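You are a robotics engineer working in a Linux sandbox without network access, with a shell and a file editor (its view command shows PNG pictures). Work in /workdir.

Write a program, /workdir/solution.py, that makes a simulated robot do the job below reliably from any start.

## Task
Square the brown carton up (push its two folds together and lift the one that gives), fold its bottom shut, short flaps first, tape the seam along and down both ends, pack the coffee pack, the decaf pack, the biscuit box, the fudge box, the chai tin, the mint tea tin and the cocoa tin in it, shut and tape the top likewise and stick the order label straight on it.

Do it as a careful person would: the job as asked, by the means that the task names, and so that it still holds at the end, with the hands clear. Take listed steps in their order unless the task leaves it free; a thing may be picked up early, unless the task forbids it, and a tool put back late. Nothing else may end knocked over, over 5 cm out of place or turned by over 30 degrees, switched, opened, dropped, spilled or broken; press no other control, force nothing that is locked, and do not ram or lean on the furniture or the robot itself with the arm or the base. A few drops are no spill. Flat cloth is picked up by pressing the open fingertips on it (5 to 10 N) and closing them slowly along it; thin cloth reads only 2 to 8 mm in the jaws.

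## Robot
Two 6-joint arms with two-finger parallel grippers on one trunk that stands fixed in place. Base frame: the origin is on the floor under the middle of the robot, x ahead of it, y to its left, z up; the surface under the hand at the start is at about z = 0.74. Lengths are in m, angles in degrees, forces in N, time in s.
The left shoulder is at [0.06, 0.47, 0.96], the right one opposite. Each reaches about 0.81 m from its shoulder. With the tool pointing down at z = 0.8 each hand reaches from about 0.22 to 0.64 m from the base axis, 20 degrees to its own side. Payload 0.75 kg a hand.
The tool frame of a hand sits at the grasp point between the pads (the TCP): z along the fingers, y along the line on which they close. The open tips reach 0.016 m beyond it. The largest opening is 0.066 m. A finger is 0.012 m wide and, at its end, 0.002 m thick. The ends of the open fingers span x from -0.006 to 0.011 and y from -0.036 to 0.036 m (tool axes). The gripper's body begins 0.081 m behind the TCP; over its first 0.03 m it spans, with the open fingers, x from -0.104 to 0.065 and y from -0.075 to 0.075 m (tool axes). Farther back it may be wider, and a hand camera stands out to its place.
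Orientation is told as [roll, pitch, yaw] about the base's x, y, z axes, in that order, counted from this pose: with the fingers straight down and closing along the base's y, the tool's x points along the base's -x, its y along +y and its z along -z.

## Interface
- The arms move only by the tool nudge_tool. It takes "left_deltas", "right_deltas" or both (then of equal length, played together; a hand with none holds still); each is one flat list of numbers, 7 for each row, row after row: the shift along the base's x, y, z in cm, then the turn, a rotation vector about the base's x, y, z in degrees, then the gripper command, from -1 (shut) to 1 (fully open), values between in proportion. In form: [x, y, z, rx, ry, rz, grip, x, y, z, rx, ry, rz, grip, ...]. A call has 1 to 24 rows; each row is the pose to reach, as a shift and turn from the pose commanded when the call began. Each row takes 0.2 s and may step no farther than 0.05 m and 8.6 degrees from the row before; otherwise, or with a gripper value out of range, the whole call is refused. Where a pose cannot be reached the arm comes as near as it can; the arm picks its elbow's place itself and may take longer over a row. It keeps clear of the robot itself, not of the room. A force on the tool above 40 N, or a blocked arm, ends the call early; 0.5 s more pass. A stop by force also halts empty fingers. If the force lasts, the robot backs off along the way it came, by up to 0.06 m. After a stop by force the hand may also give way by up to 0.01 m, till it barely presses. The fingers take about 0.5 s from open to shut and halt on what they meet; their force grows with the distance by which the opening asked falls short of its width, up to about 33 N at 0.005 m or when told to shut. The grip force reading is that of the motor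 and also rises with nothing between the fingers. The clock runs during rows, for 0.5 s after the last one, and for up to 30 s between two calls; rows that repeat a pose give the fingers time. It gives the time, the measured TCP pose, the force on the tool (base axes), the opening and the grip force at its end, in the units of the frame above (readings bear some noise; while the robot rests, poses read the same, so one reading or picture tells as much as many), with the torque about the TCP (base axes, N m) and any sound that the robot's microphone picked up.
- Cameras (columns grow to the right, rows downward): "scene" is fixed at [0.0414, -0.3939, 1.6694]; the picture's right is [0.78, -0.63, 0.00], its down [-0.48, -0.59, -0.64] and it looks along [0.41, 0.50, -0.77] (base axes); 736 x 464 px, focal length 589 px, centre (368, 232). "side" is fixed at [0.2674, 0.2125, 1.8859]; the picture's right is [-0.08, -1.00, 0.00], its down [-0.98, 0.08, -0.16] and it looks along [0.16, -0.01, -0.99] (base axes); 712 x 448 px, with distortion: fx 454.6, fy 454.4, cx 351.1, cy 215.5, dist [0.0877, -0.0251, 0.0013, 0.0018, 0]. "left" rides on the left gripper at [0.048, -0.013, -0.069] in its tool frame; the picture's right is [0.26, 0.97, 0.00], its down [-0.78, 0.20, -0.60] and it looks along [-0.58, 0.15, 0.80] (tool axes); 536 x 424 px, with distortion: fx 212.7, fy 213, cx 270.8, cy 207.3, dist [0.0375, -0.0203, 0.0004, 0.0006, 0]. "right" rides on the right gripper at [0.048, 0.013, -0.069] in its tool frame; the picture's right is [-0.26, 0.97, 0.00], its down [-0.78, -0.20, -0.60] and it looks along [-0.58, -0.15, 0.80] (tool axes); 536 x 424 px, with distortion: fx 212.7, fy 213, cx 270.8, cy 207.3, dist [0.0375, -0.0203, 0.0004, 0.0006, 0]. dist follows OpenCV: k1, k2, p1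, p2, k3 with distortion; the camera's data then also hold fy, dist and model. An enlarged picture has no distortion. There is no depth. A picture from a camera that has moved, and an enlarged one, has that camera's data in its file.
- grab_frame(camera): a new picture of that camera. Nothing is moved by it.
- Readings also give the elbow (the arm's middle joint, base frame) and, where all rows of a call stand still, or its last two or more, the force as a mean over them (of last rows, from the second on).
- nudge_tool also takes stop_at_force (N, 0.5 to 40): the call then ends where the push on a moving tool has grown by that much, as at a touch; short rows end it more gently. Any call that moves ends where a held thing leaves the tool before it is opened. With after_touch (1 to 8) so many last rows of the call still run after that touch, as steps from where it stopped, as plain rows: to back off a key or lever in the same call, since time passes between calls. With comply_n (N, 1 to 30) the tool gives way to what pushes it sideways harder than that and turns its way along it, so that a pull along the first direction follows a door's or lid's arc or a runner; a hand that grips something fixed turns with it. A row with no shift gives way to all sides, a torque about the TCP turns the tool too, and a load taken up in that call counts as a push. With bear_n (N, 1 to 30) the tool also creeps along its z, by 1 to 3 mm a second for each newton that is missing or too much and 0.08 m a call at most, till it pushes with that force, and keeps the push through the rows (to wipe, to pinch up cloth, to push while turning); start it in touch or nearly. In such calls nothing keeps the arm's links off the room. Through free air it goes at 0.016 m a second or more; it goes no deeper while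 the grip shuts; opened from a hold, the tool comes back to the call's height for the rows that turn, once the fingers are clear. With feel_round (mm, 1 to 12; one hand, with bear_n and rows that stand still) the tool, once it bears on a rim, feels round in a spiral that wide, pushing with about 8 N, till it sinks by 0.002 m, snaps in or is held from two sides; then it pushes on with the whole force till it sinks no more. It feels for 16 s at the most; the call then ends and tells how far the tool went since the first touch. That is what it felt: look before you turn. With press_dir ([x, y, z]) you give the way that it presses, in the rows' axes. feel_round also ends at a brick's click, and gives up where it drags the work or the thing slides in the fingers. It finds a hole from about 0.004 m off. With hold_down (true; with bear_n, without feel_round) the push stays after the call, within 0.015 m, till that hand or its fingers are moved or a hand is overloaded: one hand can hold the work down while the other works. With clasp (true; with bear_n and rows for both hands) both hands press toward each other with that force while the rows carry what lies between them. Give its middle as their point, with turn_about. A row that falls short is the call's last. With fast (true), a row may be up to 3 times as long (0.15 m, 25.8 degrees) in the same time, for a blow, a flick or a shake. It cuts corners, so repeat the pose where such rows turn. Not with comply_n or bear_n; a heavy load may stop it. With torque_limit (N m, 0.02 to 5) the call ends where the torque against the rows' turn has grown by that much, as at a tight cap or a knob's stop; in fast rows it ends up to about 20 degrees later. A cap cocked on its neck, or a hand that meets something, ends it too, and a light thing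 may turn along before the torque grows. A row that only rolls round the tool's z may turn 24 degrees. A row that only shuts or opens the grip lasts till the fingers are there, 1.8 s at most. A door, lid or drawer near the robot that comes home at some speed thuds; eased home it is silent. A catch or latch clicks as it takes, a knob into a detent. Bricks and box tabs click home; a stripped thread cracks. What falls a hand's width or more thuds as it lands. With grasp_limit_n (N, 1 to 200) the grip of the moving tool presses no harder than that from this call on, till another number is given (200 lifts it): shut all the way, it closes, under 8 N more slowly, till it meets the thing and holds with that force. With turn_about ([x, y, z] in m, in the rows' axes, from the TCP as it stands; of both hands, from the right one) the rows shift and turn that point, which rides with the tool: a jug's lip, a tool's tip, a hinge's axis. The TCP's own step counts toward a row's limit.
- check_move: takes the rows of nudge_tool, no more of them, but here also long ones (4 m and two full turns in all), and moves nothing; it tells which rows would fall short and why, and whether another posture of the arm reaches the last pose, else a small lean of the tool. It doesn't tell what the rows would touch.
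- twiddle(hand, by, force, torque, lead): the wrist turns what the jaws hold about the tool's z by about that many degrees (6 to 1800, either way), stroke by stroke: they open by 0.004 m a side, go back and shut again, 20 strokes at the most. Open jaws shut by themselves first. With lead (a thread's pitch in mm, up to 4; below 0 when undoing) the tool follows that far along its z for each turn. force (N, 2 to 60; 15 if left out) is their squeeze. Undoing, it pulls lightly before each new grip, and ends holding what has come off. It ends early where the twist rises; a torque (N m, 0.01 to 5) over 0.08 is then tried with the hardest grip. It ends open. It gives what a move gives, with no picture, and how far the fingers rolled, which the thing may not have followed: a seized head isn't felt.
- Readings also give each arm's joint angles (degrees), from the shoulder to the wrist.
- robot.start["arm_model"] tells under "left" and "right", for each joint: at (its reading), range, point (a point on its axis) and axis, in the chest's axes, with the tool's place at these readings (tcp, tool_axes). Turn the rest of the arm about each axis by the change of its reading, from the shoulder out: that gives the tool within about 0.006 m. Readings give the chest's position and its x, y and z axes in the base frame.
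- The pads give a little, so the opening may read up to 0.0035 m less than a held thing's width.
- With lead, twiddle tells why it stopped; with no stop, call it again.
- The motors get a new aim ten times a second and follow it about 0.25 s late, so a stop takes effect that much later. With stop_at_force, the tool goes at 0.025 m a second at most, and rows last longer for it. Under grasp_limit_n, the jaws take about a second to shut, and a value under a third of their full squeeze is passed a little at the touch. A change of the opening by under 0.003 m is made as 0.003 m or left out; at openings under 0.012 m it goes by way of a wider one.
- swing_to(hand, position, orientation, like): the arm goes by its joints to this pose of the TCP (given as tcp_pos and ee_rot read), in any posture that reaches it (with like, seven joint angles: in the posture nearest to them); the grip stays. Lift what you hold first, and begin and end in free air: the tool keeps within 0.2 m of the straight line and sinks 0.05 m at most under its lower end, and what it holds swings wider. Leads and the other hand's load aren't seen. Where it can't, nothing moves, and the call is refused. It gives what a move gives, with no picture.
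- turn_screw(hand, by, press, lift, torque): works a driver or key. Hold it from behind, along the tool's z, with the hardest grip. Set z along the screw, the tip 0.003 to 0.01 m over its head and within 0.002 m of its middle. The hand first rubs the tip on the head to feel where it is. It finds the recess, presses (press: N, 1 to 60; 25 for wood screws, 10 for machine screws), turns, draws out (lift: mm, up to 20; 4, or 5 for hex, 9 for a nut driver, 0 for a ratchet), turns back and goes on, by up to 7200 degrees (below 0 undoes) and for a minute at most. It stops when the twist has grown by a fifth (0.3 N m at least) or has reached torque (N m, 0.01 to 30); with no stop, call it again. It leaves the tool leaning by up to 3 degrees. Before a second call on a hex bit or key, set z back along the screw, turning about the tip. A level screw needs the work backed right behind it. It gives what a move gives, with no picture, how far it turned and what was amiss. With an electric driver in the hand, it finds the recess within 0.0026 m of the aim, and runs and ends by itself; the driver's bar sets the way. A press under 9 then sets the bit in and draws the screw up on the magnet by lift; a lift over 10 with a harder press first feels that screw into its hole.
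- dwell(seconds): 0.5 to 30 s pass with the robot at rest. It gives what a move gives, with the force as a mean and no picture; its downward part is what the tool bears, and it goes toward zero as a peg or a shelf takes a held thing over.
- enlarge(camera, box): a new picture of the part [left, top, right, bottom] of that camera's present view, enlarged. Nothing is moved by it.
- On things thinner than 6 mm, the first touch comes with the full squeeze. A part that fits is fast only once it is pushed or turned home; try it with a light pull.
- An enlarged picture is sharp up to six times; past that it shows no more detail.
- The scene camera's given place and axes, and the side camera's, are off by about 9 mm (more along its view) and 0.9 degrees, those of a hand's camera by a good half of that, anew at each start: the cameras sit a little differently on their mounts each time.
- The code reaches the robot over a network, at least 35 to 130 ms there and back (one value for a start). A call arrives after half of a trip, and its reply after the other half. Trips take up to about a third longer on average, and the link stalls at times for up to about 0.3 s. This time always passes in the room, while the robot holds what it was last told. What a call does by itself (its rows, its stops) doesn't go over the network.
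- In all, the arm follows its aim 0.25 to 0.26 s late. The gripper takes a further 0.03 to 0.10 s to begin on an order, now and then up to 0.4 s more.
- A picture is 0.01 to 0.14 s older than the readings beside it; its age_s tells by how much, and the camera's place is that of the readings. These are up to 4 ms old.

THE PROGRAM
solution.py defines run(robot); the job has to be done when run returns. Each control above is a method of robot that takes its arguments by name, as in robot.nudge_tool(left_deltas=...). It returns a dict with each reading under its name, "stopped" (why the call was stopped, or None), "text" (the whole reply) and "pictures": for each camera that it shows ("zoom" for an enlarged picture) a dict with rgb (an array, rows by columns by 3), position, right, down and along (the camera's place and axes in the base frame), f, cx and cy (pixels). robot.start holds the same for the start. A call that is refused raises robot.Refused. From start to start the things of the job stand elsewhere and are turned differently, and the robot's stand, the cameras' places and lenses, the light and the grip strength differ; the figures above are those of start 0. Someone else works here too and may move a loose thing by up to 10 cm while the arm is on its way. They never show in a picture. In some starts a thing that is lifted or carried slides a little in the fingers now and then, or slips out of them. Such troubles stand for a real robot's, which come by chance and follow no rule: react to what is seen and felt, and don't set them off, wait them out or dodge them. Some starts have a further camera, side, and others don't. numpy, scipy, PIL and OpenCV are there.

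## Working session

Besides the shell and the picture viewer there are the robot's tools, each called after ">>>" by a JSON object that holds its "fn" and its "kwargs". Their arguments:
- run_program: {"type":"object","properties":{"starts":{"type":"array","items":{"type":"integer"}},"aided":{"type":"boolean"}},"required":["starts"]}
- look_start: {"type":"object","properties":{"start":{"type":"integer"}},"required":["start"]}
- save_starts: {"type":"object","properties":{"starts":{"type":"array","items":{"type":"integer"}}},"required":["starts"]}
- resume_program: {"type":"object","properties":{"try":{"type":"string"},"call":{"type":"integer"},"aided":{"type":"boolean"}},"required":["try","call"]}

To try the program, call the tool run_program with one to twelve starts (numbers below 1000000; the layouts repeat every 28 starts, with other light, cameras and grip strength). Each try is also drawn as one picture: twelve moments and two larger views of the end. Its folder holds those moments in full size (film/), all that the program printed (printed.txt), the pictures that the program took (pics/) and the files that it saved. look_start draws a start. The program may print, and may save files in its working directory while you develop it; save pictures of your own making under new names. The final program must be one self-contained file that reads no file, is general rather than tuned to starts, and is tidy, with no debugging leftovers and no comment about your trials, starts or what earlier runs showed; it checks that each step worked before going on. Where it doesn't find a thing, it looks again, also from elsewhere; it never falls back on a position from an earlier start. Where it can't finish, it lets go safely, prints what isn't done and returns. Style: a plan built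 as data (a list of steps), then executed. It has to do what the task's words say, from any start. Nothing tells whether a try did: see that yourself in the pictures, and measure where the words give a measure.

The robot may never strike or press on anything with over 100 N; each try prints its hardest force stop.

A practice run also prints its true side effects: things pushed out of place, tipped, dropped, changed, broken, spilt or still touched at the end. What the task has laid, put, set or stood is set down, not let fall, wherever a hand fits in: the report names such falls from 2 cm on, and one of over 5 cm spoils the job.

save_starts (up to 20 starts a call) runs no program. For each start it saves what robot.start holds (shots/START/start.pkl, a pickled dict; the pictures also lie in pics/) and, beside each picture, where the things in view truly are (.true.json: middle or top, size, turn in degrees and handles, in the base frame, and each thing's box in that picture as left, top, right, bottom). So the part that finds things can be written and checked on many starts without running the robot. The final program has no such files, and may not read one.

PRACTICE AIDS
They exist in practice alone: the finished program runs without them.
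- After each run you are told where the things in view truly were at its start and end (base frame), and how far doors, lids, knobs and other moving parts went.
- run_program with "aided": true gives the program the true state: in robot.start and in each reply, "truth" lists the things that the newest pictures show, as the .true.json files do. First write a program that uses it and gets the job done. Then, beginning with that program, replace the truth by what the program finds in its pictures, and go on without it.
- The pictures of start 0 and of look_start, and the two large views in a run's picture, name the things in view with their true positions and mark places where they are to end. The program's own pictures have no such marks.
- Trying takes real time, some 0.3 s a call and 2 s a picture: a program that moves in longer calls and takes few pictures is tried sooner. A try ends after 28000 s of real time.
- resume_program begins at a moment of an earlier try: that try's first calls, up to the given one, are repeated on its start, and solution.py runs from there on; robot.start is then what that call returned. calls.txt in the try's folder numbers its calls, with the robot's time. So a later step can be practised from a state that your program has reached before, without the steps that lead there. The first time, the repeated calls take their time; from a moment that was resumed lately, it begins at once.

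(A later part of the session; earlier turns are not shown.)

```bash
cd /workdir && cat src/rig.py
```

```text
# ---------------------------------------------------------------- moving

ROW_TIME, MOST_ROWS, ROW_LIMIT = 0.2, 24, vec(0.049, 8.5)
JOINT_SWEEP = vec(1, 1, 1, 0.6, 0.6, 0.55)  # how much each joint moves the hand, by comparison
EASY_RANGE = np.array([[-90, 110], [-60, 62], [50, 160], [-165, 165], [15, 118], [-168, 168]], float)


class Failed(Exception):
    """A step can't be done."""


class Rig:
    """Moves the two arms along paths of absolute poses."""

    def __init__(self, robot, obstacles):
        self.robot, self.obstacles = robot, obstacles
        self.left, self.right = Arm("left", robot.start), Arm("right", robot.start)
        self.arms = [self.left, self.right]
        self.reply, self.sounds = robot.start, []

    def take(self, reply):
        """Takes in the readings and sounds of a reply; fails if the call was cut short."""
        self.reply = reply
        self.sounds += [sound for line in reply["text"].splitlines() if line.startswith("heard:") for sound in line[6:].replace(",", " ").split()]
        for arm in self.arms:
            arm.read(reply)
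        stopped = reply.get("stopped") or ("a pose was out of reach" if "out of reach" in reply["text"] else None)
        if stopped:
            for arm in self.arms:
                arm.aim, arm.sent, arm.sense, arm.load = arm.pose, arm.told, np.zeros(6), np.zeros(3)
            raise Failed(stopped)

    def other(self, arm):
        return self.arms[arm is self.left]

    def wait(self, seconds):
        self.take(self.robot.dwell(seconds=seconds))

    def play(self, rows, touching=(), **options):
        """Plays {arm: [(pose, grip, force), ...]}, all of one length."""
        orders = {}
        for arm, own in rows.items():
            q, orders[arm] = arm.posture(arm.aim if arm in touching else arm.pose, arm.joints), [arm.sent]
            for pose, _, force in own:
                order, q = arm.order(pose, force, q)
                orders[arm].append(order)
        steps = []
        for k in range(len(own)):
            n = math.ceil(max((np.array(o[k].gap(o[k + 1])) / ROW_LIMIT).max() for o in orders.values()) + 1e-9)
            steps += [(k, (i + 1) / n) for i in range(n)]
        size = math.ceil(len(steps) / math.ceil(len(steps) / MOST_ROWS))
        for first in range(0, len(steps), size):
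            args = dict(options)
            for arm, own in rows.items():
                numbers = args[arm.name + "_deltas"] = []
                for k, share in steps[first:first + size]:
                    order = orders[arm][k].toward(orders[arm][k + 1], share)
                    numbers += map(float, [*(100 * (order.p - arm.sent.p)), *turn_of(order.R @ arm.sent.R.T), own[k][1]])
                arm.sent, (arm.aim, arm.grip, arm.load) = order, own[k]
            self.take(self.robot.nudge_tool(**args))
        for arm in rows:
            if arm not in touching:
                arm.learn_sag()

    def follow(self, paths, speed=0.2, spin=40.0, grips=None, loads=None, hold=0, **options):
        """Moves arms in step through {arm: [pose, ...]}, at so many m/s and degrees/s at most.

        `loads` gives the force with which an arm is to push, for all of its poses or for each; the others let up.
        """
        rows = {arm: [] for arm in paths}
        legs = max(len(p) for p in paths.values())
        filled = lambda first, rest: [first] + list(rest) + [rest[-1]] * (legs - len(rest))
        way = {arm: filled(arm.aim, p) for arm, p in paths.items()}
        load = {arm: filled(arm.load, np.atleast_2d((loads or {}).get(arm, np.zeros(3)))) for arm in paths}
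        for k in range(legs):
            gaps = np.array([[*way[arm][k].gap(way[arm][k + 1]), norm(load[arm][k + 1] - load[arm][k])] for arm in paths])
            n = max(1, math.ceil((gaps / vec(speed, spin, 15.0)).max() / ROW_TIME - 1e-6))
            for arm in paths:
                grip = (grips or {}).get(arm, arm.grip)
                rows[arm] += [(way[arm][k].toward(way[arm][k + 1], t), grip, (1 - t) * load[arm][k] + t * load[arm][k + 1])
                              for t in np.arange(1, n + 1) / n]
        for r in rows.values():
            r += [r[-1]] * hold
        self.play(rows, **options)

    def move(self, arm, *poses, grip=None, load=None, **options):
        self.follow({arm: poses}, grips={} if grip is None else {arm: grip}, loads={} if load is None else {arm: load}, **options)

    def push(self, arm, *poses, speed=0.05, **options):
        """A move in touch with something."""
        self.move(arm, *poses, speed=speed, touching=[arm], **options)

    def settle(self, *arms, within=0.0015):
        """Trims free arms onto their aims."""
        for _ in range(3):
            off = [arm for arm in arms if norm(arm.aim.p - arm.pose.p) > within]
            if off:
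                self.follow({arm: [arm.aim] for arm in off})

    def grip(self, arm, width, hold=3, **options):
        """Opens or shuts the jaws where they are; gives the opening that they reach."""
        self.push(arm, arm.aim, grip=jaws(width), load=arm.load, hold=hold, **options)
        return arm.opening

    def clearance(self, arm, opening, blocks=None):
        """A function that gives the free room round an arm at some joint angles, or at a pose.

        That is for the bare arm among some blocks, or else for the arm and its load among all there is.
        """
        other = self.other(arm)
        others, radii = (np.zeros((0, 3)), np.zeros(0)) if blocks else other.balls(other.joints + other.offsets, other.opening)
        at, axes, half = (np.array(part) for part in zip(*[(pose.p, pose.R, np.array(size) / 2) for pose, size in blocks or self.obstacles()]))

        def room(q):
            points, own = arm.balls(arm.postures(q)[0][0] if isinstance(q, Pose) else q, opening, not blocks)
            beyond = np.abs((points - at[:, None]) @ axes) - half[:, None]
            apart = np.linalg.norm(np.maximum(beyond, 0), axis=2) + np.minimum(beyond.max(2), 0)
            between = np.linalg.norm(points - others[:, None], axis=2) - radii[:, None] - 0.01
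            return (np.vstack([apart, between]) - own).min()
        return room

    def route(self, arm, pose, opening, margin=0.025):
        """Joint angles along a free way to a pose, straight in the joint angles but for a detour or two; nothing if there is none."""
        room = self.clearance(arm, opening)
        first, last = arm.posture(arm.aim, arm.joints) + arm.offsets, arm.postures(pose)[0][0]
        ends = [(q, room(q) - 0.002) for q in (first, last)]
        steps = lambda a, b, size: np.linspace(a, b, 1 + math.ceil(np.abs((b - a) * JOINT_SWEEP).max() / size + 1e-6))[1:]
        needed = lambda q: min(margin, *[spare + 0.0008 * max(0, np.abs((q - end) * JOINT_SWEEP).max() - 3) for end, spare in ends])
        free = lambda a, b: all(room(q) > needed(q) for size in (12, 2.5) for q in steps(a, b, size))
        length = lambda way: np.linalg.norm(np.diff(way, axis=0) * JOINT_SWEEP, axis=1).sum()
        dice = np.random.default_rng(0)
        detour = lambda t, spread: np.clip(first + t * (last - first) + dice.normal(0, spread, 6) * vec(1, 1, 1, 1.3, 1.3, 2), *EASY_RANGE.T)
        ways = [[first, last]] + sorted(([first, detour(dice.random(), dice.uniform(5, 30)), last] for _ in range(300)), key=length)
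        ways += sorted(([first, detour(0.1, 20), detour(0.9, 20), last] for _ in range(600)), key=length)
        for way in ways:
            if all(room(q) > margin for q in way[1:-1]) and all(free(a, b) for a, b in zip(way, way[1:])):
                return np.vstack([first] + [steps(a, b, 1) for a, b in zip(way, way[1:])])
        return None

    def travel(self, paths, grip=None, speed=0.22, spin=40.0):
        """Takes arms clear of everything to the first poses of {arm: [pose, ...]}, and straight on through the others."""
        opening = lambda arm: max(arm.opening, 0.033 * (1 + (-1 if grip is None else grip)))
        ways = {arm: self.route(arm, path[0], opening(arm)) for arm, path in paths.items()}
        blocked = [arm for arm in ways if ways[arm] is None]
        if len(blocked) == len(ways):
            raise Failed("the %s hand has no free way" % blocked[0].name)
        ways = {arm: paced(arm, way, 0.9 * ROW_TIME * vec(speed, spin)) for arm, way in ways.items() if arm not in blocked}
        if blocked or (len(ways) == 2 and meet(ways)):
            for arm in sorted(paths, key=lambda arm: arm in blocked):
                self.travel({arm: paths[arm]}, grip, speed, spin)
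        else:
            self.follow({arm: [arm.chain(q)[2] for q in way[:-1]] + list(paths[arm]) for arm, way in ways.items()},
                        speed, spin, {} if grip is None else dict.fromkeys(ways, grip))

    def vantage(self, arm, target, eyes):
        """The handiest pose that has an arm's camera look at a target from one of some places, the first ones by choice."""
        room, options = self.clearance(arm, 0.066), []
        for rank, eye in enumerate(eyes):
            for roll in range(0, 360, 20):
                axes = tool_axes(target - eye, heading(roll)) @ rot(Y, 12)
                pose = Pose(eye - axes @ vec(0.048, -0.013 * arm.side, -0.069), axes)
                q, slack = arm.postures(pose)[0][0], arm.slack(pose)
                if slack > 3:
                    options.append((25 * rank + norm((q - arm.joints) * JOINT_SWEEP) / 2 - 2 * min(slack, 15), pose))
        for _, pose in sorted(options, key=lambda option: option[0]):
            if room(pose) > 0.03:
                return pose
        return None

    def look(self, arm):
        view = View(self.robot.grab_frame(camera=arm.name)["pictures"][arm.name], arm)
        if arm.grey is not None:
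            view.balance(arm.grey)
            view.clear = arm.clear
        return view


def gap_to(blocks, points):
    """How near some points come to some blocks."""
    return min(np.linalg.norm(np.maximum(np.abs(pose.inv() @ np.array(points)) - np.array(size) / 2, 0), axis=1).min() for pose, size in blocks)


def paced(arm, way, most):
    """Thins out the joint angles of a way, so that each step moves and turns the tool by about so much."""
    poses = [arm.chain(q)[2] for q in way]
    sizes = np.maximum([(np.array(a.gap(b)) / most).max() for a, b in zip(poses, poses[1:])], np.abs(np.diff(way, axis=0)).max(1) / 12)
    done = np.r_[0, np.cumsum(sizes)]
    return np.column_stack([np.interp(np.linspace(0, done[-1], math.ceil(done[-1] + 1e-6) + 1)[1:], done, joint) for joint in way.T])


def meet(ways):
    """Whether two arms come near each other when they go their ways in step."""
    for k in range(max(map(len, ways.values()))):
        (a, ra), (b, rb) = (arm.balls(way[min(k, len(way) - 1)], 0.066) for arm, way in ways.items())
        if (np.linalg.norm(a[:, None] - b, axis=2) - ra[:, None] - rb).min() < 0.03:
            return True
    return False
```

```bash
cd /workdir && cat src/core.py && cat src/job.py
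```

```text
import math
from itertools import product
import numpy as np
import cv2
from scipy.spatial.transform import Rotation
from scipy.spatial import ConvexHull

# ---------------------------------------------------------------- geometry

X, Y, Z = np.eye(3)
DOWN = np.diag([-1.0, 1.0, -1.0])


def vec(*a):
    return np.array(a, float)


def unit(v):
    v = np.asarray(v, float)
    return v / np.linalg.norm(v)


def norm(v):
    return float(np.linalg.norm(v))


def from_turn(v):
    """The rotation of a rotation vector in degrees."""
    return cv2.Rodrigues(np.radians(v))[0]


def rot(axis, deg):
    return from_turn(unit(axis) * deg)


def turn_of(R):
    """The rotation vector of a rotation, in degrees."""
    return np.degrees(Rotation.from_matrix(R).as_rotvec())


def heading(deg):
    return vec(math.cos(math.radians(deg)), math.sin(math.radians(deg)), 0.0)


def wrap(deg, period=360.0):
    return (deg + period / 2) % period - period / 2


class Pose:
    """A rigid transform: a point and three axes (the columns of R)."""

    def __init__(self, p=(0, 0, 0), R=None):
        self.p = np.array(p, float)
        self.R = np.eye(3) if R is None else np.array(R, float)

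    def __matmul__(self, other):
        if isinstance(other, Pose):
            return Pose(self.p + self.R @ other.p, self.R @ other.R)
        return np.asarray(other, float) @ self.R.T + self.p

    def inv(self):
        return Pose(-self.R.T @ self.p, self.R.T)

    def shifted(self, d):
        return Pose(self.p + d, self.R)

    def back(self, distance):
        return self.shifted(-distance * self.R[:, 2])

    def turned(self, axis, deg, about=None):
        about = self.p if about is None else about
        Q = rot(axis, deg)
        return Pose(about + Q @ (self.p - about), Q @ self.R)

    def toward(self, other, t):
        return Pose(self.p + t * (other.p - self.p), from_turn(t * turn_of(other.R @ self.R.T)) @ self.R)

    def gap(self, other):
        return norm(other.p - self.p), norm(turn_of(other.R @ self.R.T))

    def is_near(self, other, distance, angle):
        return bool(np.all(np.array(self.gap(other)) < (distance, angle)))


def tool_axes(along, closing):
    """Tool axes with the fingers along one direction, closing as near as can be along another."""
    z = unit(along)
    y = unit(closing - z * np.dot(closing, z))
    return np.column_stack([np.cross(y, z), y, z])


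def lean(tilt, toward):
    """A direction tilted from straight down toward a heading."""
    return heading(toward) * math.sin(math.radians(tilt)) - Z * math.cos(math.radians(tilt))


def fingertip(point, axes, off=0.0):
    """The tool pose that has a fingertip, so far off the middle along the closing line, at a point."""
    return Pose(point - axes @ vec(0.0025, off, 0.016), axes)


def jaws(width):
    """The gripper command for an opening."""
    return float(np.clip(width / 0.033 - 1, -1, 1))


# ---------------------------------------------------------------- arms

UPPER_ARM, UPPER_BEND, FOREARM, HAND = 0.3059, 11.31, 0.300, 0.200
JOINT_DRAG = vec(0.13, 0.62, 0.40, 0.28, 0.18, 0.22)  # degrees by which friction holds each joint back
JOINT_STIFFNESS = vec(1.25, 5.5, 4.8, 1.0, 2.1, 0.8)  # N m for each degree
# the corners of the hand's rail, its two cameras and its motor, in tool axes
HAND_HULL = np.array([[x, y, z] for x in (-0.02, 0.02) for y in (-0.075, -0.04, 0.04, 0.075) for z in (-0.081, -0.111)]
                     + [[0.065, y, z] for y in (-0.025, 0.025) for z in (-0.06, -0.095)]
                     + [[x, y, z] for x in (-0.104, -0.065) for y in (-0.025, 0.025) for z in (-0.095, -0.145)]
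                     + [[x, y, z] for x in (-0.035, 0.035) for y in (-0.035, 0.035) for z in (-0.14, -0.19, -0.235)])
# balls (x, y, z, radius) that cover one finger, counted from its pad, and the rest of the hand, in tool axes
FINGER_BALLS = np.array([[0.0025, 0.001, 0.011, 0.006], [0.002, 0.006, -0.012, 0.010], [0, 0.011, -0.036, 0.014], [0, 0.015, -0.06, 0.019]])
HAND_BALLS = np.array([[0, y, -0.098, 0.026] for y in (-0.055, -0.02, 0.02, 0.055)]
                      + [[0.045, 0, -0.078, 0.028], [-0.082, 0, -0.12, 0.035], [-0.045, 0, -0.11, 0.02],
                         [0, 0, -0.14, 0.042], [0, 0, -0.19, 0.045], [0, 0, -0.22, 0.048]])
BEAM_FRONT, BEAM_TOP = 0.16, 0.85  # the beam that carries the arms
JOINT_RANGE = np.array([[-175, 175], [-104, 70], [2, 178], [-175, 175], [-105, 126], [-175, 175]], float)


class Arm:
    """One arm: its kinematics, its last reading and the pose that it is told to hold."""

    def __init__(self, name, start):
        self.name = name
        self.side = 1.0 if name == "left" else -1.0
        self.shoulder = np.array(start["arm_model"][name]["point"][1]) + start["chest position"]
        self.offsets, self.lens = np.zeros(6), Pose()
        self.grey = self.clear = self.tips = None
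        self.read(start)
        self.aim, self.sent = self.pose, self.told
        self.sag, self.sense, self.load = np.zeros(6), np.zeros(6), np.zeros(3)
        self.grip = 1.0 if self.opening > 0.06 else -1.0
        self.carry()

    def carry(self, thing=None, in_hand=None):
        """Notes what the hand holds and its pose in tool axes, and so its shape, its weight and the point that it pushes with."""
        self.holds, self.in_hand = thing, in_hand
        if thing:
            self.carried = np.column_stack([in_hand @ thing.balls[:, :3], thing.balls[:, 3]])
            self.weight, self.centre, self.contact = thing.weight, in_hand @ thing.centre, in_hand @ thing.contact
        else:
            self.carried, self.weight, self.centre, self.contact = np.zeros((0, 4)), 0.0, np.zeros(3), np.zeros(3)

    def read(self, reply):
        get = lambda key: reply[self.name + "_" + key]
        self.told = Pose(get("tcp_pos"), Rotation.from_euler("xyz", get("ee_rot"), degrees=True).as_matrix() @ DOWN)
        self.joints = np.delete(np.array(get("joint angles"), float), 2)
        self.pose = self.correction(self.joints) @ self.told
        self.force = np.array(get("force"), float)
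        self.torque = np.array(get("ft_torque"), float)
        self.opening = get("opening")

    def correction(self, q):
        """What the joints' offsets do to the tool's pose in this posture."""
        return self.chain(q + self.offsets)[2] @ self.chain(q)[2].inv()

    def posture(self, pose, near):
        """The joint readings, nearest to the given ones, at which the tool truly has this pose."""
        q = min(self.postures(pose)[0], key=lambda q: np.abs(wrap(q - near)).sum())
        return q - self.offsets

    def give(self, q, force):
        """By how much the joints give way when the tool pushes with a force and bears what it carries."""
        if not (force.any() or self.weight):
            return np.zeros(6)
        work = lambda tool: (tool @ self.contact) @ force + (tool @ self.centre)[2] * self.weight
        at = work(self.chain(q)[2])
        return vec(*[work(self.chain(q + step)[2]) - at for step in np.degrees(1e-4) * np.eye(6)]) / 1e-4 / JOINT_STIFFNESS

    def order(self, pose, force, before):
        """The pose to command, so that the tool truly gets to this one and pushes there with a force, and its posture."""
        q = self.posture(pose, before)
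        self.sense = np.clip(self.sense + wrap(q - before) / 0.1, -1, 1)
        lead = self.chain(q + JOINT_DRAG * self.sense + self.give(q, force))[2] @ self.chain(q + self.offsets)[2].inv()
        order = lead @ pose
        return Pose(order.p + self.sag[:3], from_turn(self.sag[3:]) @ order.R), q

    def learn_sag(self):
        """Takes what a free move fell short by as the arm's sag."""
        miss = np.r_[self.aim.p - self.pose.p, turn_of(self.aim.R @ self.pose.R.T)]
        most = vec(0.012, 0.012, 0.03, 6, 6, 6)
        self.sag = np.clip(self.sag + 0.8 * miss, -most, most)

    def felt(self):
        """The force on the point of contact, from the joints' torques less their friction and the weight carried."""
        q = self.joints + self.offsets
        tool = self.chain(q)[2]
        moved = [self.chain(q + step)[2] for step in np.degrees(1e-4) * np.eye(6)]
        rates = lambda point: np.array([other @ point - tool @ point for other in moved]) / 1e-4
        spins = np.radians([turn_of(other.R @ tool.R.T) for other in moved]) / 1e-4
        friction = JOINT_DRAG * JOINT_STIFFNESS
        torques = rates(np.zeros(3)) @ self.force + spins @ self.torque + rates(self.centre)[:, 2] * self.weight + friction * self.sense
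        trust = 1 / (friction * (1 - 0.7 * np.abs(self.sense)))
        return np.linalg.lstsq(np.vstack([rates(self.contact) * trust[:, None], np.eye(3) / 10]), np.r_[torques * trust, 0, 0, 0], rcond=None)[0]

    def slack(self, pose):
        """How many degrees (or thrice as many millimetres) the arm has to spare at this pose; below 0 it can't take it."""
        (q, _), span = self.postures(pose)
        hull = pose @ HAND_HULL
        beam = np.maximum(hull[:, 0] - BEAM_FRONT, hull[:, 2] - BEAM_TOP).min()
        return min((q - JOINT_RANGE[:, 0]).min(), (JOINT_RANGE[:, 1] - q).min(), q[4] - 8,
                   (UPPER_ARM + FOREARM - 0.003 - span) / 0.003, beam / 0.003)

    def chain(self, q):
        """The elbow, the wrist and the tool pose at these joint angles."""
        base = rot(Z, -self.side * q[0])
        elbow = self.shoulder + base @ rot(Y, q[1] + UPPER_BEND) @ Z * UPPER_ARM
        fore = base @ rot(Y, q[1] + q[2])
        wrist = elbow + fore @ Z * FOREARM
        R = fore @ rot(Z, -self.side * q[3]) @ rot(Y, q[4]) @ rot(Z, -self.side * q[5])
        return elbow, wrist, Pose(wrist + R @ Z * HAND, R)

    def balls(self, q, opening, laden=True):
        """Balls that cover the arm at these joint angles, and what it carries."""
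        elbow, wrist, tool = self.chain(q)
        finger = FINGER_BALLS + vec(0, opening / 2, 0, 0)
        hand = np.vstack([finger, finger * vec(1, -1, 1, 1), HAND_BALLS] + [self.carried] * laden)
        share = np.linspace(0.2, 1, 5)[:, None]
        links = np.vstack([self.shoulder + share * (elbow - self.shoulder), wrist + share * (elbow - wrist)])
        return np.vstack([tool @ hand[:, :3], links]), np.r_[hand[:, 3], np.full(len(links), 0.045)]

    def postures(self, pose):
        """The two sets of joint angles (elbow up) that give a tool pose, and how far the wrist is stretched out."""
        w = pose.p - pose.R[:, 2] * HAND - self.shoulder
        span = norm(w)
        d = min(max(span, 0.05), UPPER_ARM + FOREARM - 1e-6)
        yaw = math.degrees(math.atan2(w[1], w[0]))
        lean = math.degrees(math.atan2(math.hypot(w[0], w[1]), w[2]))
        inner = math.degrees(math.acos((UPPER_ARM ** 2 + d * d - FOREARM ** 2) / (2 * UPPER_ARM * d)))
        bend = math.degrees(math.acos((d * d - UPPER_ARM ** 2 - FOREARM ** 2) / (2 * UPPER_ARM * FOREARM)))
        q1, q2 = lean - inner - UPPER_BEND, bend + UPPER_BEND
        M = (rot(Z, yaw) @ rot(Y, q1 + q2)).T @ pose.R
        b = math.degrees(math.acos(min(1.0, max(-1.0, M[2, 2]))))
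        a = math.degrees(math.atan2(M[1, 2], M[0, 2]))
        c = math.degrees(math.atan2(M[2, 1], -M[2, 0]))
        s = -self.side
        return [vec(s * yaw, q1, q2, wrap(s * a), b, wrap(s * c)),
                vec(s * yaw, q1, q2, wrap(s * a + 180), -b, wrap(s * c + 180))], span
# ---------------------------------------------------------------- the job: looking

# pairs of places from which the two hands look round: x, y, z and turns about x, y, z from pointing down
SURVEY = [((0.36, 0.39, 0.91, -40, -5, 90), (0.51, -0.01, 0.95, 35, -30, 75)),
          ((0.46, 0.13, 1.11, -50, -30, 90), (0.47, -0.44, 0.92, 35, 5, 90)),
          ((0.40, 0.12, 0.94, 15, -30, 60), (0.30, -0.41, 0.94, 25, -20, 90)),
          ((0.43, 0.22, 0.90, -50, 20, 0), (0.49, -0.41, 0.91, 45, -10, 0)),
          ((0.44, 0.16, 0.90, 0, -10, -90), (0.45, -0.25, 1.00, 45, -25, -90)),
          ((0.30, 0.24, 0.92, -20, -30, -90), (0.33, -0.36, 1.03, 0, -15, 0)),
          ((0.36, 0.32, 0.90, -40, -20, -15), (0.45, -0.03, 0.92, 40, 5, 30)),
          ((0.36, 0.35, 1.03, 0, -10, 0), (0.35, -0.02, 0.99, 5, -25, 30))]
# the table, the beam that carries the arms, and what stands at the table's back
ROOM = [(Pose((0.5, 0, TABLE - 0.1)), (1.2, 2.4, 0.2)), (Pose((0, 0, 0.7)), (0.3, 1.2, 0.28)), (Pose((0.86, 0.1, 0.87)), (0.2, 0.7, 0.26))]
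UNSEEN = (Pose((0.5, 0, TABLE)), (0.6, 1.6, 0.16))  # what may stand on the table before it has been looked over
SPOT = vec(0.39, -0.05)  # where both hands reach all round the carton


class Eyes:
    """Keeps track of where the things are."""

    def __init__(self, robot):
        self.rig = Rig(robot, self.obstacles)
        self.arms = self.left, self.right = self.rig.arms
        self.carton, self.gun, self.label = Carton(), tape_gun(), order_label()
        self.goods = {item.name: item for item in goods()}
        self.things = [self.gun, self.label, *self.goods.values()]
        self.gun_home = self.held = self.holding = None
        self.attempt, self.extra, self.veer = 0, 0.0, 0.0

    def obstacles(self, *but):
        if self.carton.pose is None:
            return ROOM + [UNSEEN]
        return ROOM + [block for thing in [self.carton] + self.things if thing not in but for block in thing.bulk()]

    def lookalikes(self):
        """The outlines of the things on the table that may show in the colour of card."""
        return [thing.pose @ outline for thing, outline in
                [(self.gun, drum(0.062, 0.055, (0.036, 0.0085, 0))), (self.gun, block((0.09, 0.08, 0.055), (0.115, -0.025, 0)))]
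                + [(item, block(item.size + 0.008)) for item in self.goods.values()] if thing.pose and thing.on_table]

    def look_round(self):
        views = []
        for pair in SURVEY:
            poses = [Pose(p[:3], rot(X, p[3]) @ rot(Y, p[4]) @ rot(Z, p[5]) @ DOWN) for p in pair]
            self.rig.travel({arm: [pose, pose] for arm, pose in zip(self.arms, poses)}, grip=1)
            views += [self.rig.look(arm) for arm in self.arms]
        return views

    def survey(self):
        """Looks the table over, finds the things and learns the arms' and cameras' errors from them."""
        views, flat = self.look_round(), flat_carton()
        for arm in self.arms:
            study_hand(arm, [view for view in views if view.arm is arm])
        calibrate(self.arms, views, self.gun, flat, list(self.goods.values()))
        for arm in self.arms:
            arm.read(self.rig.reply)
            arm.aim = arm.pose
        if flat.pose is None:
            raise Failed("the carton isn't found")
        flat.arrange(vec(*flat.state[:2], wrap(flat.state[2], 180)))
        self.carton.arrange(np.r_[(flat.pose @ (Y * WIDTH / 2))[:2], flat.state[2], FLAT, np.zeros(8)])
        for thing in self.things:
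            if thing.pose is None:
                self.pick_out(thing, views, BENCH)
        for thing in self.things:
            if thing.pose is None:
                self.find(thing)
        self.gun_home = self.gun.state

    def are_found(self):
        return self.gun_home is not None

    def pick_out(self, thing, views, area):
        """Searches an area for a thing; leaves it where it was thought to be unless it is found."""
        known = thing.state, thing.pose
        others = [other for other in self.things if other is not thing and other.pose and other.on_table]
        avoid = [(other.pose @ other.foot, other.size[1] / 2 + 0.012) for other in others]
        if self.carton.pose and not self.carton.lying and thing in self.things:
            avoid += [(self.carton.pose @ (x * X), 0.1) for x in (-0.04, 0.04)]
        place, fit = search(views, thing, area, avoid)
        if fit > 0.45:
            thing.arrange(place)
            if refine(views, thing) > 0.45:
                return True
        thing.state, thing.pose = known
        return False

    def confirm(self, thing, views):
        """Updates a thing's place from fresh pictures; false if they don't show it thereabouts."""
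        known = thing.state
        if thing is self.carton:
            sigma = np.r_[0.02, 0.02, 6, np.zeros(9)]
            stays = match(views, thing, sigma, self.lookalikes()) > 0.8 and np.all(np.abs(thing.state - known) <= sigma * 0.7)
            thing.arrange(known)
            return stays
        if refine(views, thing) > 0.7:
            return True
        thing.arrange(known)
        return self.pick_out(thing, views, around(known, 0.13))

    def seek(self, thing):
        """Looks for a thing where it was, from several sides, and then all over the table; gives whether it is found."""
        if thing.pose:
            target = thing.pose @ (Z * thing.size[2])
            for arm in sorted(self.arms, key=lambda arm: norm(arm.shoulder - target)):
                for swing in (0, 50, -50):
                    toward = rot(Z, swing) @ unit((arm.shoulder - target) * vec(1, 1, 0))
                    pose = self.rig.vantage(arm, target, [target + out * toward + up * Z for out, up in ((0.08, 0.25), (0.18, 0.25), (0.2, 0.35))])
                    if pose:
                        self.rig.travel({arm: [pose, pose]}, grip=1)
                        if self.pick_out(thing, [self.rig.look(arm)], around(thing.state, 0.15)):
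                            return True
        return self.pick_out(thing, self.look_over(), BENCH)

    def find(self, thing):
        if thing is self.carton:
            self.watch()
        elif not self.seek(thing):
            raise Failed("the %s isn't found" % thing.name)

    def look_over(self):
        """Pictures of the whole table from high up."""
        views = []
        for arm in self.arms:
            for x, y in ((0.6, 0.05), (0.3, 0.05), (0.33, 0.5), (0.6, 0.45)):
                target = vec(x, y * arm.side, TABLE)
                pose = self.rig.vantage(arm, target, [vec(0.6 * x + 0.12, (0.5 * y + 0.17) * arm.side, z) for z in (1.16, 1.1, 1.2)])
                if pose:
                    self.rig.travel({arm: [pose, pose]}, grip=1)
                    views.append(self.rig.look(arm))
        return views

    def stand_back(self, *arms, forward=0.0):
        """Takes hands to where they are out of the way and see the carton."""
        target, poses = self.carton.pose.p + 0.02 * Z, {}
        for arm in arms:
            eyes = [vec(target[0] + x + forward, target[1] + y * arm.side, z) for x, y, z in
                    ((-0.04, 0.3, 1.14), (-0.04, 0.3, 1.08), (-0.06, 0.24, 1.16), (-0.1, 0.36, 1.1), (0, 0.36, 1.05))]
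            poses[arm] = [self.rig.vantage(arm, target, eyes)] * 2
            if poses[arm][0] is None:
                raise Failed("the %s hand can't see the carton" % arm.name)
        self.rig.travel(poses, grip=1)

    def watch(self, *arms):
        """Looks at the carton and fits its place and its folds; gives the pictures."""
        carton, arms, views = self.carton, arms or self.arms, []
        known = carton.state
        sigma = np.r_[0.04, 0.04, 12, 30 if carton.lying else 3, np.zeros(4), np.full(4, 0 if carton.lying else 20)]
        for forward in (0, 0.14, -0.1):
            self.stand_back(*arms, forward=forward)
            views += [self.rig.look(arm) for arm in arms]
            for turn in (0, 35, -35, 70, -70):
                carton.arrange(known + turn * (np.arange(12) == 2))
                if match(views, carton, sigma, self.lookalikes()) > 0.85 and refine(views, carton, sigma / 4) > 0.6:
                    return views
            carton.arrange(known)
            views = views[-len(arms):]
        raise Failed("the carton isn't as it should be")

    def stays(self, thing, paths):
        """Takes open hands along {arm: [pose, ...]} as long as a look from each pose shows a thing where it was."""
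        first = thing.pose
        for poses in zip(*paths.values()):
            self.rig.travel({arm: [pose] for arm, pose in zip(paths, poses)}, grip=1)
            self.rig.settle(*paths, within=0.003)
            for _ in range(3):
                last = thing.pose
                if not self.confirm(thing, [self.rig.look(arm) for arm in paths]):
                    self.find(thing)
                    return False
                if last.is_near(thing.pose, 0.004, 3):
                    break
            if not first.is_near(thing.pose, 0.015, 8):
                return False
        return True

    def approach(self, thing, plan):
        """Brings the hands to where they begin on a thing; `plan` gives their paths and whatever else it has chosen, which is handed on."""
        for _ in range(5):
            paths, choice = plan()
            if self.stays(thing, paths):
                return choice
        raise Failed("the %s doesn't stay put" % thing.name)

    def set_down(self, arm, pose, opening, speed=0.05):
        """Lowers what a hand holds onto what is to bear it, and opens the jaws so far."""
        thing, arm.weight = arm.holds, 0.0
        self.rig.push(arm, pose, speed=speed, hold=1)
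        thing.on_table = True
        arm.carry()
        self.rig.grip(arm, opening, hold=2)


def best_of(options, what):
    """The choice with the highest score among (score, choice); a score of None rules it out."""
    options = [option for option in options if option[0] is not None]
    if not options:
        raise Failed("there is no way to " + what)
    return max(options, key=lambda option: option[0])[1]


def ease(arm, poses, room=None, enough=10.0):
    """How much an arm has to spare at the tightest of some poses, up to enough; None if it can't take them all."""
    spare = enough
    for pose in poses:
        spare = min(spare, arm.slack(pose))
        if spare < 1:
            return None
    if np.abs(np.diff([arm.postures(pose)[0][0] for pose in poses], axis=0)).max(initial=0) > 140:
        return None
    if room:
        spare = min(spare, min(room(pose) for pose in poses) / 0.001 + 1)
    return spare if spare >= 1 else None


def less(score, cost):
    return None if score is None else score - cost
```

```bash
cd /workdir && cat src/plan.py src/dev.py && ls runs/142_start5 runs/142_start5/* | head -80
```

```text
# ---------------------------------------------------------------- the plan


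class Job(Labeller):
    def let_go(self):
        """Draws the hands back from whatever they are at, and sets down what they still hold."""
        rig = self.rig
        for arm in self.arms:
            if arm.holds and arm.holds is not self.label and rig.grip(arm, 0, hold=9) < 0.01:
                arm.holds.on_table = True
                arm.carry()
            if not arm.holds:
                rig.grip(arm, max(0.04, arm.opening), grasp_limit_n=200)
            room, pose = rig.clearance(arm, arm.opening), arm.aim
            ways = [[pose.back(0.05).shifted(0.03 * Z)], [pose.shifted(0.06 * Z)], [pose.back(0.04)], [pose.shifted(0.1 * Z), pose.shifted(0.2 * Z)]]
            way = max((way for way in ways if ease(arm, way)), default=[pose],
                      key=lambda way: min(room(way[-1]), 0.02) + min(room(pose.toward(way[0], 0.5)), 0.01))
            rig.move(arm, *way, speed=0.1)
        for arm in self.arms:
            if arm.holds in self.goods.values():
                self.put_aside(arm)
        if not self.gun.on_table:
            self.put_gun()

    def recover(self):
        self.let_go()
        if self.carton.pose:
            self.watch()


SHUT_AND_TAPE = [(Job.fold_long,), (Job.take_gun,), (Job.tape,), (Job.put_gun,)]
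# stages: what is to be done, the steps that do it, and the check that tells whether it is
PLAN = [
    ("find the things", [(Job.survey,)], (Job.are_found,)),
    ("make room for the carton", [(Job.make_room,)], (Job.has_room,)),
    ("square the carton up", [(Job.square,)], (Job.is_square,)),
    ("stand it up", [(Job.stand_up,)], (Job.is_standing,)),
    ("fold the bottom's short flaps", [(Job.shift, 90, 0.02), (Job.fold_short, 150, (45, 0))], (Job.are_folded, SHORT, 70)),
    ("shut and tape the bottom", [(Job.shift, -18, 0.02), *SHUT_AND_TAPE], (Job.is_taped,)),
    ("turn the carton over", [(Job.turn_over,)], (Job.is_open_side_up,)),
    *[("pack the " + name, [(Job.watch,), (Job.shift, PACKING_YAW, 0.003), (Job.pack, name)], (Job.is_packed, name)) for name in SLOTS],
    ("fold the top's short flaps", [(Job.watch,), (Job.shift, -68, 0.003), (Job.fold_short, 122, (32, 8))], (Job.are_folded, SHORT, 55)),
    ("fold a long flap over them", [(Job.trap_short,)], (Job.are_folded, LONG[:1], 25)),
    ("shut and tape the top", [(Job.shift, -18, 0.003), *SHUT_AND_TAPE], (Job.is_taped,)),
    ("stick the label on", [(Job.take_label,), (Job.stick_label,)], (Job.is_labelled,)),
]
TRIES = 4


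def do_stage(job, name, steps, check):
    """Does a stage's steps till its check is passed; after a mishap, the check tells whether they are still needed."""
    call = lambda step, *arguments: step(job, *arguments)
    for job.attempt in range(TRIES):
        try:
            if job.attempt:
                job.recover()
                if call(*check):
                    return True
            for step in steps:
                call(*step)
            if call(*check):
                return True
            print("%s: it didn't work" % name)
        except (Failed, job.rig.robot.Refused) as trouble:
            print("%s: %s" % (name, trouble))
    return False


def run(robot):
    job = Job(robot)
    for done, stage in enumerate(PLAN):
        if not do_stage(job, *stage):
            print("Not done: " + "; ".join(name for name, _, _ in PLAN[done:]))
            try:
                job.let_go()
            except (Failed, robot.Refused) as trouble:
                print("letting go: %s" % trouble)
            return
    print("Done.")
# ================================================================ DEV
import time, pickle, builtins, os, glob, traceback
from PIL import Image
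np.set_printoptions(precision=4, suppress=True, linewidth=200)
_log = open('log.txt', 'w')
def print(*a, **k):
    builtins.print(*a, **k, file=_log); _log.flush()
def ints(v): return '(' + ','.join(str(int(round(float(x)))) for x in v) + ')'
class Quit(Exception): pass
D = dict(truth={}, n=0, job=None, verbose=False)
def now(): return D['job'].rig.reply.get('time', -1)
def st(tag='', who='lr'):
    s = '   %s t=%.1f' % (tag, now())
    for a in D['job'].arms:
        if a.name[0] in who: s += ' | %s p%s e%s r%.1f F%s o%.1f' % (a.name[0], ints(1000*a.pose.p), ints(1000*(a.pose.p - a.aim.p)), a.pose.gap(a.aim)[1], ints(a.force), 1000*a.opening)
    print(s)
class Spy:
    def __init__(self, robot): self.robot, self.start, self.Refused = robot, robot.start, robot.Refused
    def __getattr__(self, k): return getattr(self.robot, k)
    def grab_frame(self, camera):
        r = self.robot.grab_frame(camera=camera); D['truth'] = {t['name']: t for t in r.get('truth') or []}; D.setdefault('all', {}).update(D['truth']); D['shot'] = r
        return r
def snap(cam='scene', name=None, at=None, size=0.45):
    robot = D['job'].rig.robot; r = robot.grab_frame(cam); p = r['pictures'][cam]
    if at is not None:
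        v = View(p); c = v.project(at)[0]; h = size / 2 * v.K[0, 0] / norm(v.pose.p - at); H, W = v.rgb.shape[:2]
        p = robot.enlarge(camera=cam, box=[int(b) for b in (max(0, c[0] - h * 1.5), max(0, c[1] - h), min(W, c[0] + h * 1.5), min(H, c[1] + h))])['pictures']['zoom']
    Image.fromarray(p['rgb']).save('%s.png' % (name or 's%04d' % now()))
def true_box(T=None):
    from scipy.optimize import least_squares
    T={k.replace('brown carton ',''):t for k,t in (T or D['truth']).items() if 'pivot' in t}
    if len(T)<2: return None
    phi=[t['now'] if k!='back wall' else 180-t['now'] for k,t in T.items() if 'wall' in k]
    def model(phi):
        c,s=math.cos(math.radians(phi)),math.sin(math.radians(phi)); u=vec(-c,s,0); n=vec(s,c,0); m={}
        for e,sg in (('bottom',-1),('top',1)):
            m['front %s flap'%e]=(-0.085*u+vec(0,-0.00175,0.051*sg),-sg*X); m['back %s flap'%e]=(0.085*u+vec(0,0.00175,0.051*sg),sg*X)
            m['right %s flap'%e]=(-0.12*X-0.00175*n+0.047*sg*Z,sg*u); m['left %s flap'%e]=(0.12*X+0.00175*n+0.047*sg*Z,-sg*u)
        m['right wall']=(-0.12*X-0.085*u,-Z); m['back wall']=(-0.12*X+0.085*u,-Z); m['left wall']=(0.12*X+0.085*u,-Z)
        return m
    def res(x):
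        P=Pose(x[:3],from_turn(x[3:6])); m=model(x[6])
        return np.concatenate([np.r_[P@m[k][0]-t['pivot'],0.05*(P.R@m[k][1]-t['axis'])] for k,t in T.items()]+[[(x[6]-p)*0.01 for p in phi],[(x[6]-90)*1e-5]])
    best=None
    for r in ([70,70,70],[0,0,0],[170,0,0],[0,170,0],[0,0,170],[120,120,0]):
        b=least_squares(res,np.r_[0.45,0,0.85,r,90]); best=b if best is None or b.cost<best.cost else best
        if best.cost<1e-5: break
    x=best.x
    return Pose(x[:3],from_turn(x[3:6])),x[6],{k.replace(' bottom flap','B').replace(' top flap','T'):round(t['now']) for k,t in T.items() if 'flap' in k}
def box_line(T=None):
    c=D['job'].carton; b=true_box(T); s='est %s y%.0f sh%.0f U%s'%(ints(1000*c.pose.p),c.state[2],c.state[3],ints(c.state[8:]))
    if b:
        B,phi,fl=b; hd=lambda P: math.degrees(math.atan2(P.R[1,0],P.R[0,0]))
        s+=' | err%s %.1f up%s phi%.0f '%(ints(1000*(c.pose.p-B.p)),wrap(hd(c.pose)-hd(B),180),ints(10*B.R[:,2]),phi)+' '.join(sorted('%s%s=%d'%(k[0],k[-1],v) for k,v in fl.items() if abs(v)>2))
    return s
def thing_line(t):
    tr=next((v for k,v in D.get('all',{}).items() if k.endswith(t.name)),None)
    if t.pose is None: return t.name[:4]+' none'
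    return '%s%s'%(t.name[:4],ints([*(1000*(t.state[:2]-tr['centre'][:2])),wrap(t.state[2]-tr['yaw'],t.period)])+('T%d'%tr['tilt'] if tr.get('tilt',0)>3 else '') if tr else '?')
def keep(views, tag):
    D['n'] += 1
    job=D['job']
    pickle.dump(dict(views=[dict(jpg=cv2.imencode('.png',v.rgb)[1],pose=(v.pose.p,v.pose.R),K=v.K,dist=v.dist,arm=v.arm.name,grey=v.arm.grey,clear=np.packbits(v.clear),tool=(v.arm.pose.p,v.arm.pose.R)) for v in views],
        carton=(job.carton.state,job.carton.lying),things={t.name:t.state for t in job.things},truth=D.get('all'),fresh=D['truth']),open('v%04d_%s.pkl'%(now(),tag),'wb'))
def wrapm(cls, name, after=None, before=None):
    if not hasattr(cls,name): return
    f=getattr(cls,name)
    def g(self,*a,**k):
        if before: before(self,*a,**k)
        r=f(self,*a,**k)
        if after: after(self,r,*a,**k)
        return r
    g.__name__=name; setattr(cls,name,g)
_refine,_match=refine,match
def refine(views,thing,*a,**k):
    r=_refine(views,thing,*a,**k); D['q']=r; D['views']=views; return r
def match(views,thing,*a,**k):
    before=thing.state; r=_match(views,thing,*a,**k); D['m']=r; D['views']=views; D['moved']=thing.state-before; return r
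_look=Rig.look
def _look2(self,arm):
    v=_look(self,arm); D.setdefault('recent',[]).append(D['truth']); return v
Rig.look=_look2
def merged(n):
    T={}
    for t in D['recent'][-n:]: T.update(t)
    return T
wrapm(Eyes,'watch',lambda j,r,*a:(print('   watch t=%.0f m%.2f q%.2f n%d'%(now(),D['m'],D['q'],len(r)),box_line(merged(len(a) or 2))),keep(r,'watch')))
def _conf(j,r,t,views):
    if t is j.carton:
        if not r or D['verbose']: print('   confirm',r,'m%.2f'%D['m'],ints(D['moved'][:3]*vec(1000,1000,1)),box_line(merged(len(views))))
    else: print('   confirm',r,'q%.2f'%D['q'],thing_line(t))
    keep(views,'confirm')
wrapm(Eyes,'confirm',_conf)
wrapm(Eyes,'pick_out',lambda j,r,t,v,a:(print('   pick_out',r,'q%.2f'%D.get('q',0),thing_line(t)),len(v)<5 and keep(v,'pick')))
wrapm(Eyes,'survey',lambda j,r:print('   ',*[thing_line(t) for t in j.things],box_line(D['all'])))
def gun_line(job):
    t=D['truth'].get('red tape gun'); h=job.held; h.arrange(h.state); P=h.pose@Pose((0,0,0.029))
    return 'gun %s %s '%(ints(1000*h.state[:3]),np.round(h.state[3:],1))+(t and 'err %s yaw %.1f tilt %.1f'%(ints(1000*job.carton.top.R.T@(P.p-t['centre'])),wrap(math.degrees(math.atan2(P.R[1,0],P.R[0,0]))-t['yaw']),math.degrees(math.acos(P.R[2,2]))-t['tilt']) or '')
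wrapm(Taper,'tape',lambda j,r,*a:D.update(taping=0),lambda j,*a:D.update(taping=1))
def _cg(j,r):
    q=_refine(D['views'],j.held,(0.01,0.001,0.005,1.5,8,2)); print('   check t=%.0f q%.2f'%(now(),q),gun_line(j)); keep(D['views'],'gun')
wrapm(Taper,'check_gun',_cg)
def roller_line(j):
    R,T=j.right,j.carton.top; P=T.inv()@R.pose@R.in_hand
    return 'roller %s tilt %.1f skew %.1f pitch %.0f F%s load %.1f o%.1f left %s'%(ints(1000*(P@j.gun.contact)),math.degrees(P.R[2,2]),math.degrees(P.R[0,2]),math.degrees(math.asin(-P.R[2,0])),ints(T.R.T@R.felt()),norm(R.load),1000*R.opening,ints(1000*(j.left.pose.p-j.left.aim.p)))
_take = Rig.take
def _take2(self, reply):
    extra = [l for l in reply['text'].split('\n') if not l.startswith(('time:', 'left_', 'right_', 'chest')) and 'joints allow' not in l and 'stops so far' not in l and l!='heard: rip']
    if extra: print('  >> t=%.1f' % reply.get('time', -1), ' / '.join(extra)[:170])
    _take(self, reply)
    if D['verbose']>1: st()
    if D['verbose'] and D.get('taping'): print('     t=%.1f'%now(),roller_line(D['job']),'rip' if 'rip' in reply['text'] else '')
Rig.take = _take2
def flat(v):
    return ('Pose',v.p,v.R) if isinstance(v,Pose) else v
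def unflat(v):
    return Pose(v[1],v[2]) if isinstance(v,tuple) and len(v)==3 and isinstance(v[0],str) and v[0]=='Pose' else v
def plain(o): return {k:flat(v) for k,v in vars(o).items() if isinstance(v,(Pose,np.ndarray,int,float,bool,str,type(None),np.floating,np.bool_))}
def save(job,where):
    d=dict(where=where,job=plain(job),arms=[plain(a) for a in job.arms],things=[plain(t) for t in job.things],carton=plain(job.carton),truth=D.get('all'),held=job.held.state if job.right.holds is job.gun else None,holds=[a.holds and a.holds.name for a in job.arms])
    pickle.dump(d,open('/workdir/states/%s_%07.1f.pkl'%(os.getpid(),now()),'wb'))
def restore(job):
    t=job.rig.robot.start['time']; best=None
    if t<1: return (0,0)
    for f in sorted(glob.glob('/workdir/states/*.pkl'),key=os.path.getmtime):
        dt=t-float(f.split('_')[-1][:-4])
        if -25<dt<25:
            d=pickle.load(open(f,'rb')); e=sum(np.abs(s['joints']-a.joints).sum() for s,a in zip(d['arms'],job.arms))+0.02*abs(dt)
            if best is None or e<=best[0]+0.01: best=(e,d)
    print('resume',best and (round(best[0],2),best[1]['where']))
    d=best[1]; D['all']=d['truth'] or {}
    for o,s in zip([job,job.carton,*job.arms,*job.things],[d['job'],d['carton'],*d['arms'],*d['things']]): vars(o).update({k:unflat(v) for k,v in s.items() if o not in job.things or k in ('state','pose','on_table')})
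    job.carton.arrange(job.carton.state)
    for a in job.arms: a.read(job.rig.reply)
    for a,n in zip(job.arms,d.get('holds',[None,None])): a.carry(n and next(t for t in job.things if t.name==n),a.in_hand)
    if job.gun_home is None: job.gun_home=job.gun.state
    if d.get('held') is not None: job.held=HeldGun(job.gun,job.right); job.held.arrange(d['held'])
    return d['where']
def good_line(job,t):
    tr=D['truth'].get(t.name); T=job.carton.top; b=true_box(); T=T.shifted(b[0].p-job.carton.pose.p) if b else T
    return tr and 'at%s yaw %d tilt %d'%(ints(1000*(T.inv()@vec(*tr['centre']))),wrap(tr['yaw']-job.carton.state[2],t.period),tr['tilt'])
_search=search
def search(*a):
    D['search']=r=_search(*a); D['views']=a[0]; return r
wrapm(Packer,'sees_inside',lambda j,r,t:(print('   inside',r,'fit %.2f'%D['search'][1],good_line(j,t)),keep(D['views'],'packed')))
wrapm(Packer,'turn',lambda j,r,t:print('   turned t=%.0f'%now(),ints(t.state*vec(1000,1000,1))),lambda j,t:print('   turn',t.name,ints(t.state*vec(1000,1000,1))))
wrapm(Packer,'lift',lambda j,a,t,c:print('   lifted %s t=%.0f %s g%s z%s o%.1f'%(t.name,now(),a.name,ints(1000*a.in_hand.inv().p),ints(100*a.in_hand.inv().R[:,2]),1000*a.opening)))
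wrapm(Packer,'spare_place',lambda j,r,a,b:print('   spare place',a.holds.name,ints(a.holds.state*vec(1000,1000,1))))
wrapm(Eyes,'set_down',lambda j,r,a,*b,**k:st('set down',a.name[0]))
_share=taped_share
def taped_share(views,*a):
    r=_share(views,*a); print('   taped share %.2f'%r); keep(views,'tape'); return r
def label_line(job):
    tr=D['truth'].get('order label'); return tr and 'label at%s yaw %.1f tilt %d'%(ints(1000*(job.carton.top.inv()@vec(*tr['centre']))),wrap(tr['yaw']+90-job.carton.state[2],180),tr['tilt'])
wrapm(Labeller,'is_labelled',lambda j,r:print('   labelled',r,label_line(j),box_line()))
_play=Rig.play
def _play2(self,rows,touching=(),**o):
    n=D.get('trace')
    if not n or not touching or not D.get('trace_on',lambda:True)(): return _play(self,rows,touching,**o)
    for k in range(0,len(next(iter(rows.values()))),n):
        _play(self,{a:r[k:k+n] for a,r in rows.items()},touching,**o); self.robot.grab_frame('scene'); b=true_box()
        s='   t=%.1f'%now()
        for a in touching: s+=' %s tip%s e%s F%s'%(a.name[0],ints(1000*(a.pose@vec(0.0025,0,0.016))),ints(1000*(a.pose.p-a.aim.p)),ints(a.felt()))
        print(s,b and 'box%s x%s phi%.0f %s'%(ints(1000*b[0].p),ints(100*b[0].R[:,0]),b[1],' '.join('%s%s=%d'%(k[0],k[-1],v) for k,v in b[2].items() if abs(v)>2)))
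        if D.get('snaps'): snap('scene',None,D['job'].carton.pose.p,0.4)
Rig.play=_play2
def _push_line(self,r,*a,**k):
    if D.get('tips') and D['step']==D['tips']: print('     t=%.1f'%now(),*['%s%s F%s'%(a.name[0],ints(1000*(a.pose@vec(0.0025,-0.033*(a.opening>0.03),0.016))),ints(a.felt())) for a in self.arms],'%.1f'%(1000*norm(self.left.pose@vec(0.0025,0,0.016)-self.right.pose@vec(0.0025,-0.033,0.016))))
wrapm(Rig,'follow',_push_line)
wrapm(Job,'recover',lambda j,r:(D.update(recovered=True),print('   recovered t=%.0f'%now())))
def run(robot):
    job=D['job']=Job(Spy(robot)); first=restore(job); t0=time.time(); first=globals().get('FIRST') or first
    def failed(e):
        st('FAILED'); snap('scene',None,job.carton.pose.p if job.carton.pose else vec(0.4,0,0.8),0.6); job.carton.pose and print('   ',box_line())
        if 'views' in D: keep(D['views'],'fail')
        D['fails']=D.get('fails',0)+1
        if D['fails']>MOST_FAILS: print('quit:',e); raise Quit()
    def logged(i,j,step,check=False):
        def f(job,*a):
            if D.get('skip',0)>j and not check: return
            D['skip']=0; D['step']=(i,j)
            if STOP and (i,j)>=STOP: save(job,(i,j)); print('STEP %d.%d stop t=%.1f'%(i,j,now())); snap('scene','end',job.carton.pose.p); raise Quit()
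            save(job,(i,j))
            if not check: print('STEP %d.%d %s %s t=%.1f'%(i,j,step.__name__,a[0] if a else '',now()))
            try: r=step(job,*a)
            except Failed as e: failed(e); raise
            if check and not r:
                print('STEP %d.%d check false t=%.1f'%(i,j,now()))
                if not D.get('recovered'): failed('check')
            D['recovered']=False
            return r
        return f
    try:
        D['skip']=first[1]
        if 'experiment' in globals(): return experiment(job)
        for i,(name,steps,check) in enumerate(PLAN):
            own=lambda j,s,c=False:(logged(i,j,getattr(Job,s[0].__name__),c),*s[1:])
            if i>=first[0] and not do_stage(job,name,[own(j,s) for j,s in enumerate(steps)],own(len(steps),check,True)): print('NOT DONE',name); job.let_go(); break
        else:
            print('ALL DONE t=%.0f real %.0f'%(now(),time.time()-t0)); save(job,(len(PLAN),0)); snap('scene','end',job.carton.pose.p)
    except Quit: pass
    except Exception: print(traceback.format_exc())
runs/142_start5/calls.txt
runs/142_start5/film.png
runs/142_start5/log.txt
runs/142_start5/printed.txt
runs/142_start5/s0034.png
runs/142_start5/s0035.png
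runs/142_start5/s0038.png
runs/142_start5/s0043.png
runs/142_start5/s0044.png
runs/142_start5/s0046.png
runs/142_start5/s0047.png
runs/142_start5/solution.py
runs/142_start5/v0032_confirm.pkl
runs/142_start5/v0047_fail.pkl

runs/142_start5:
calls.txt
film
film.png
log.txt
pics
printed.txt
s0034.png
s0035.png
s0038.png
s0043.png
s0044.png
s0046.png
s0047.png
solution.py
v0032_confirm.pkl
v0047_fail.pkl

runs/142_start5/film:
00_0s.png
01_15s.png
02_23s.png
03_34s.png
04_34s.png
05_35s.png
06_38s.png
07_43s.png
08_45s.png
09_46s.png
10_46s.png
11_47s.png

runs/142_start5/pics:
031_left.json
031_left.png
032_right.json
032_right.png
035_scene.json
035_scene.png
036_scene.json
036_scene.png
037_zoom.json
037_zoom.png
039_scene.json
039_scene.png
040_scene.json
040_scene.png
041_zoom.json
041_zoom.png
044_scene.json
044_scene.png
045_scene.json
045_scene.png
046_zoom.json
046_zoom.png
052_scene.json
052_scene.png
053_scene.json
053_scene.png
054_zoom.json
054_zoom.png
056_scene.json
056_scene.png
057_scene.json
057_scene.png
```

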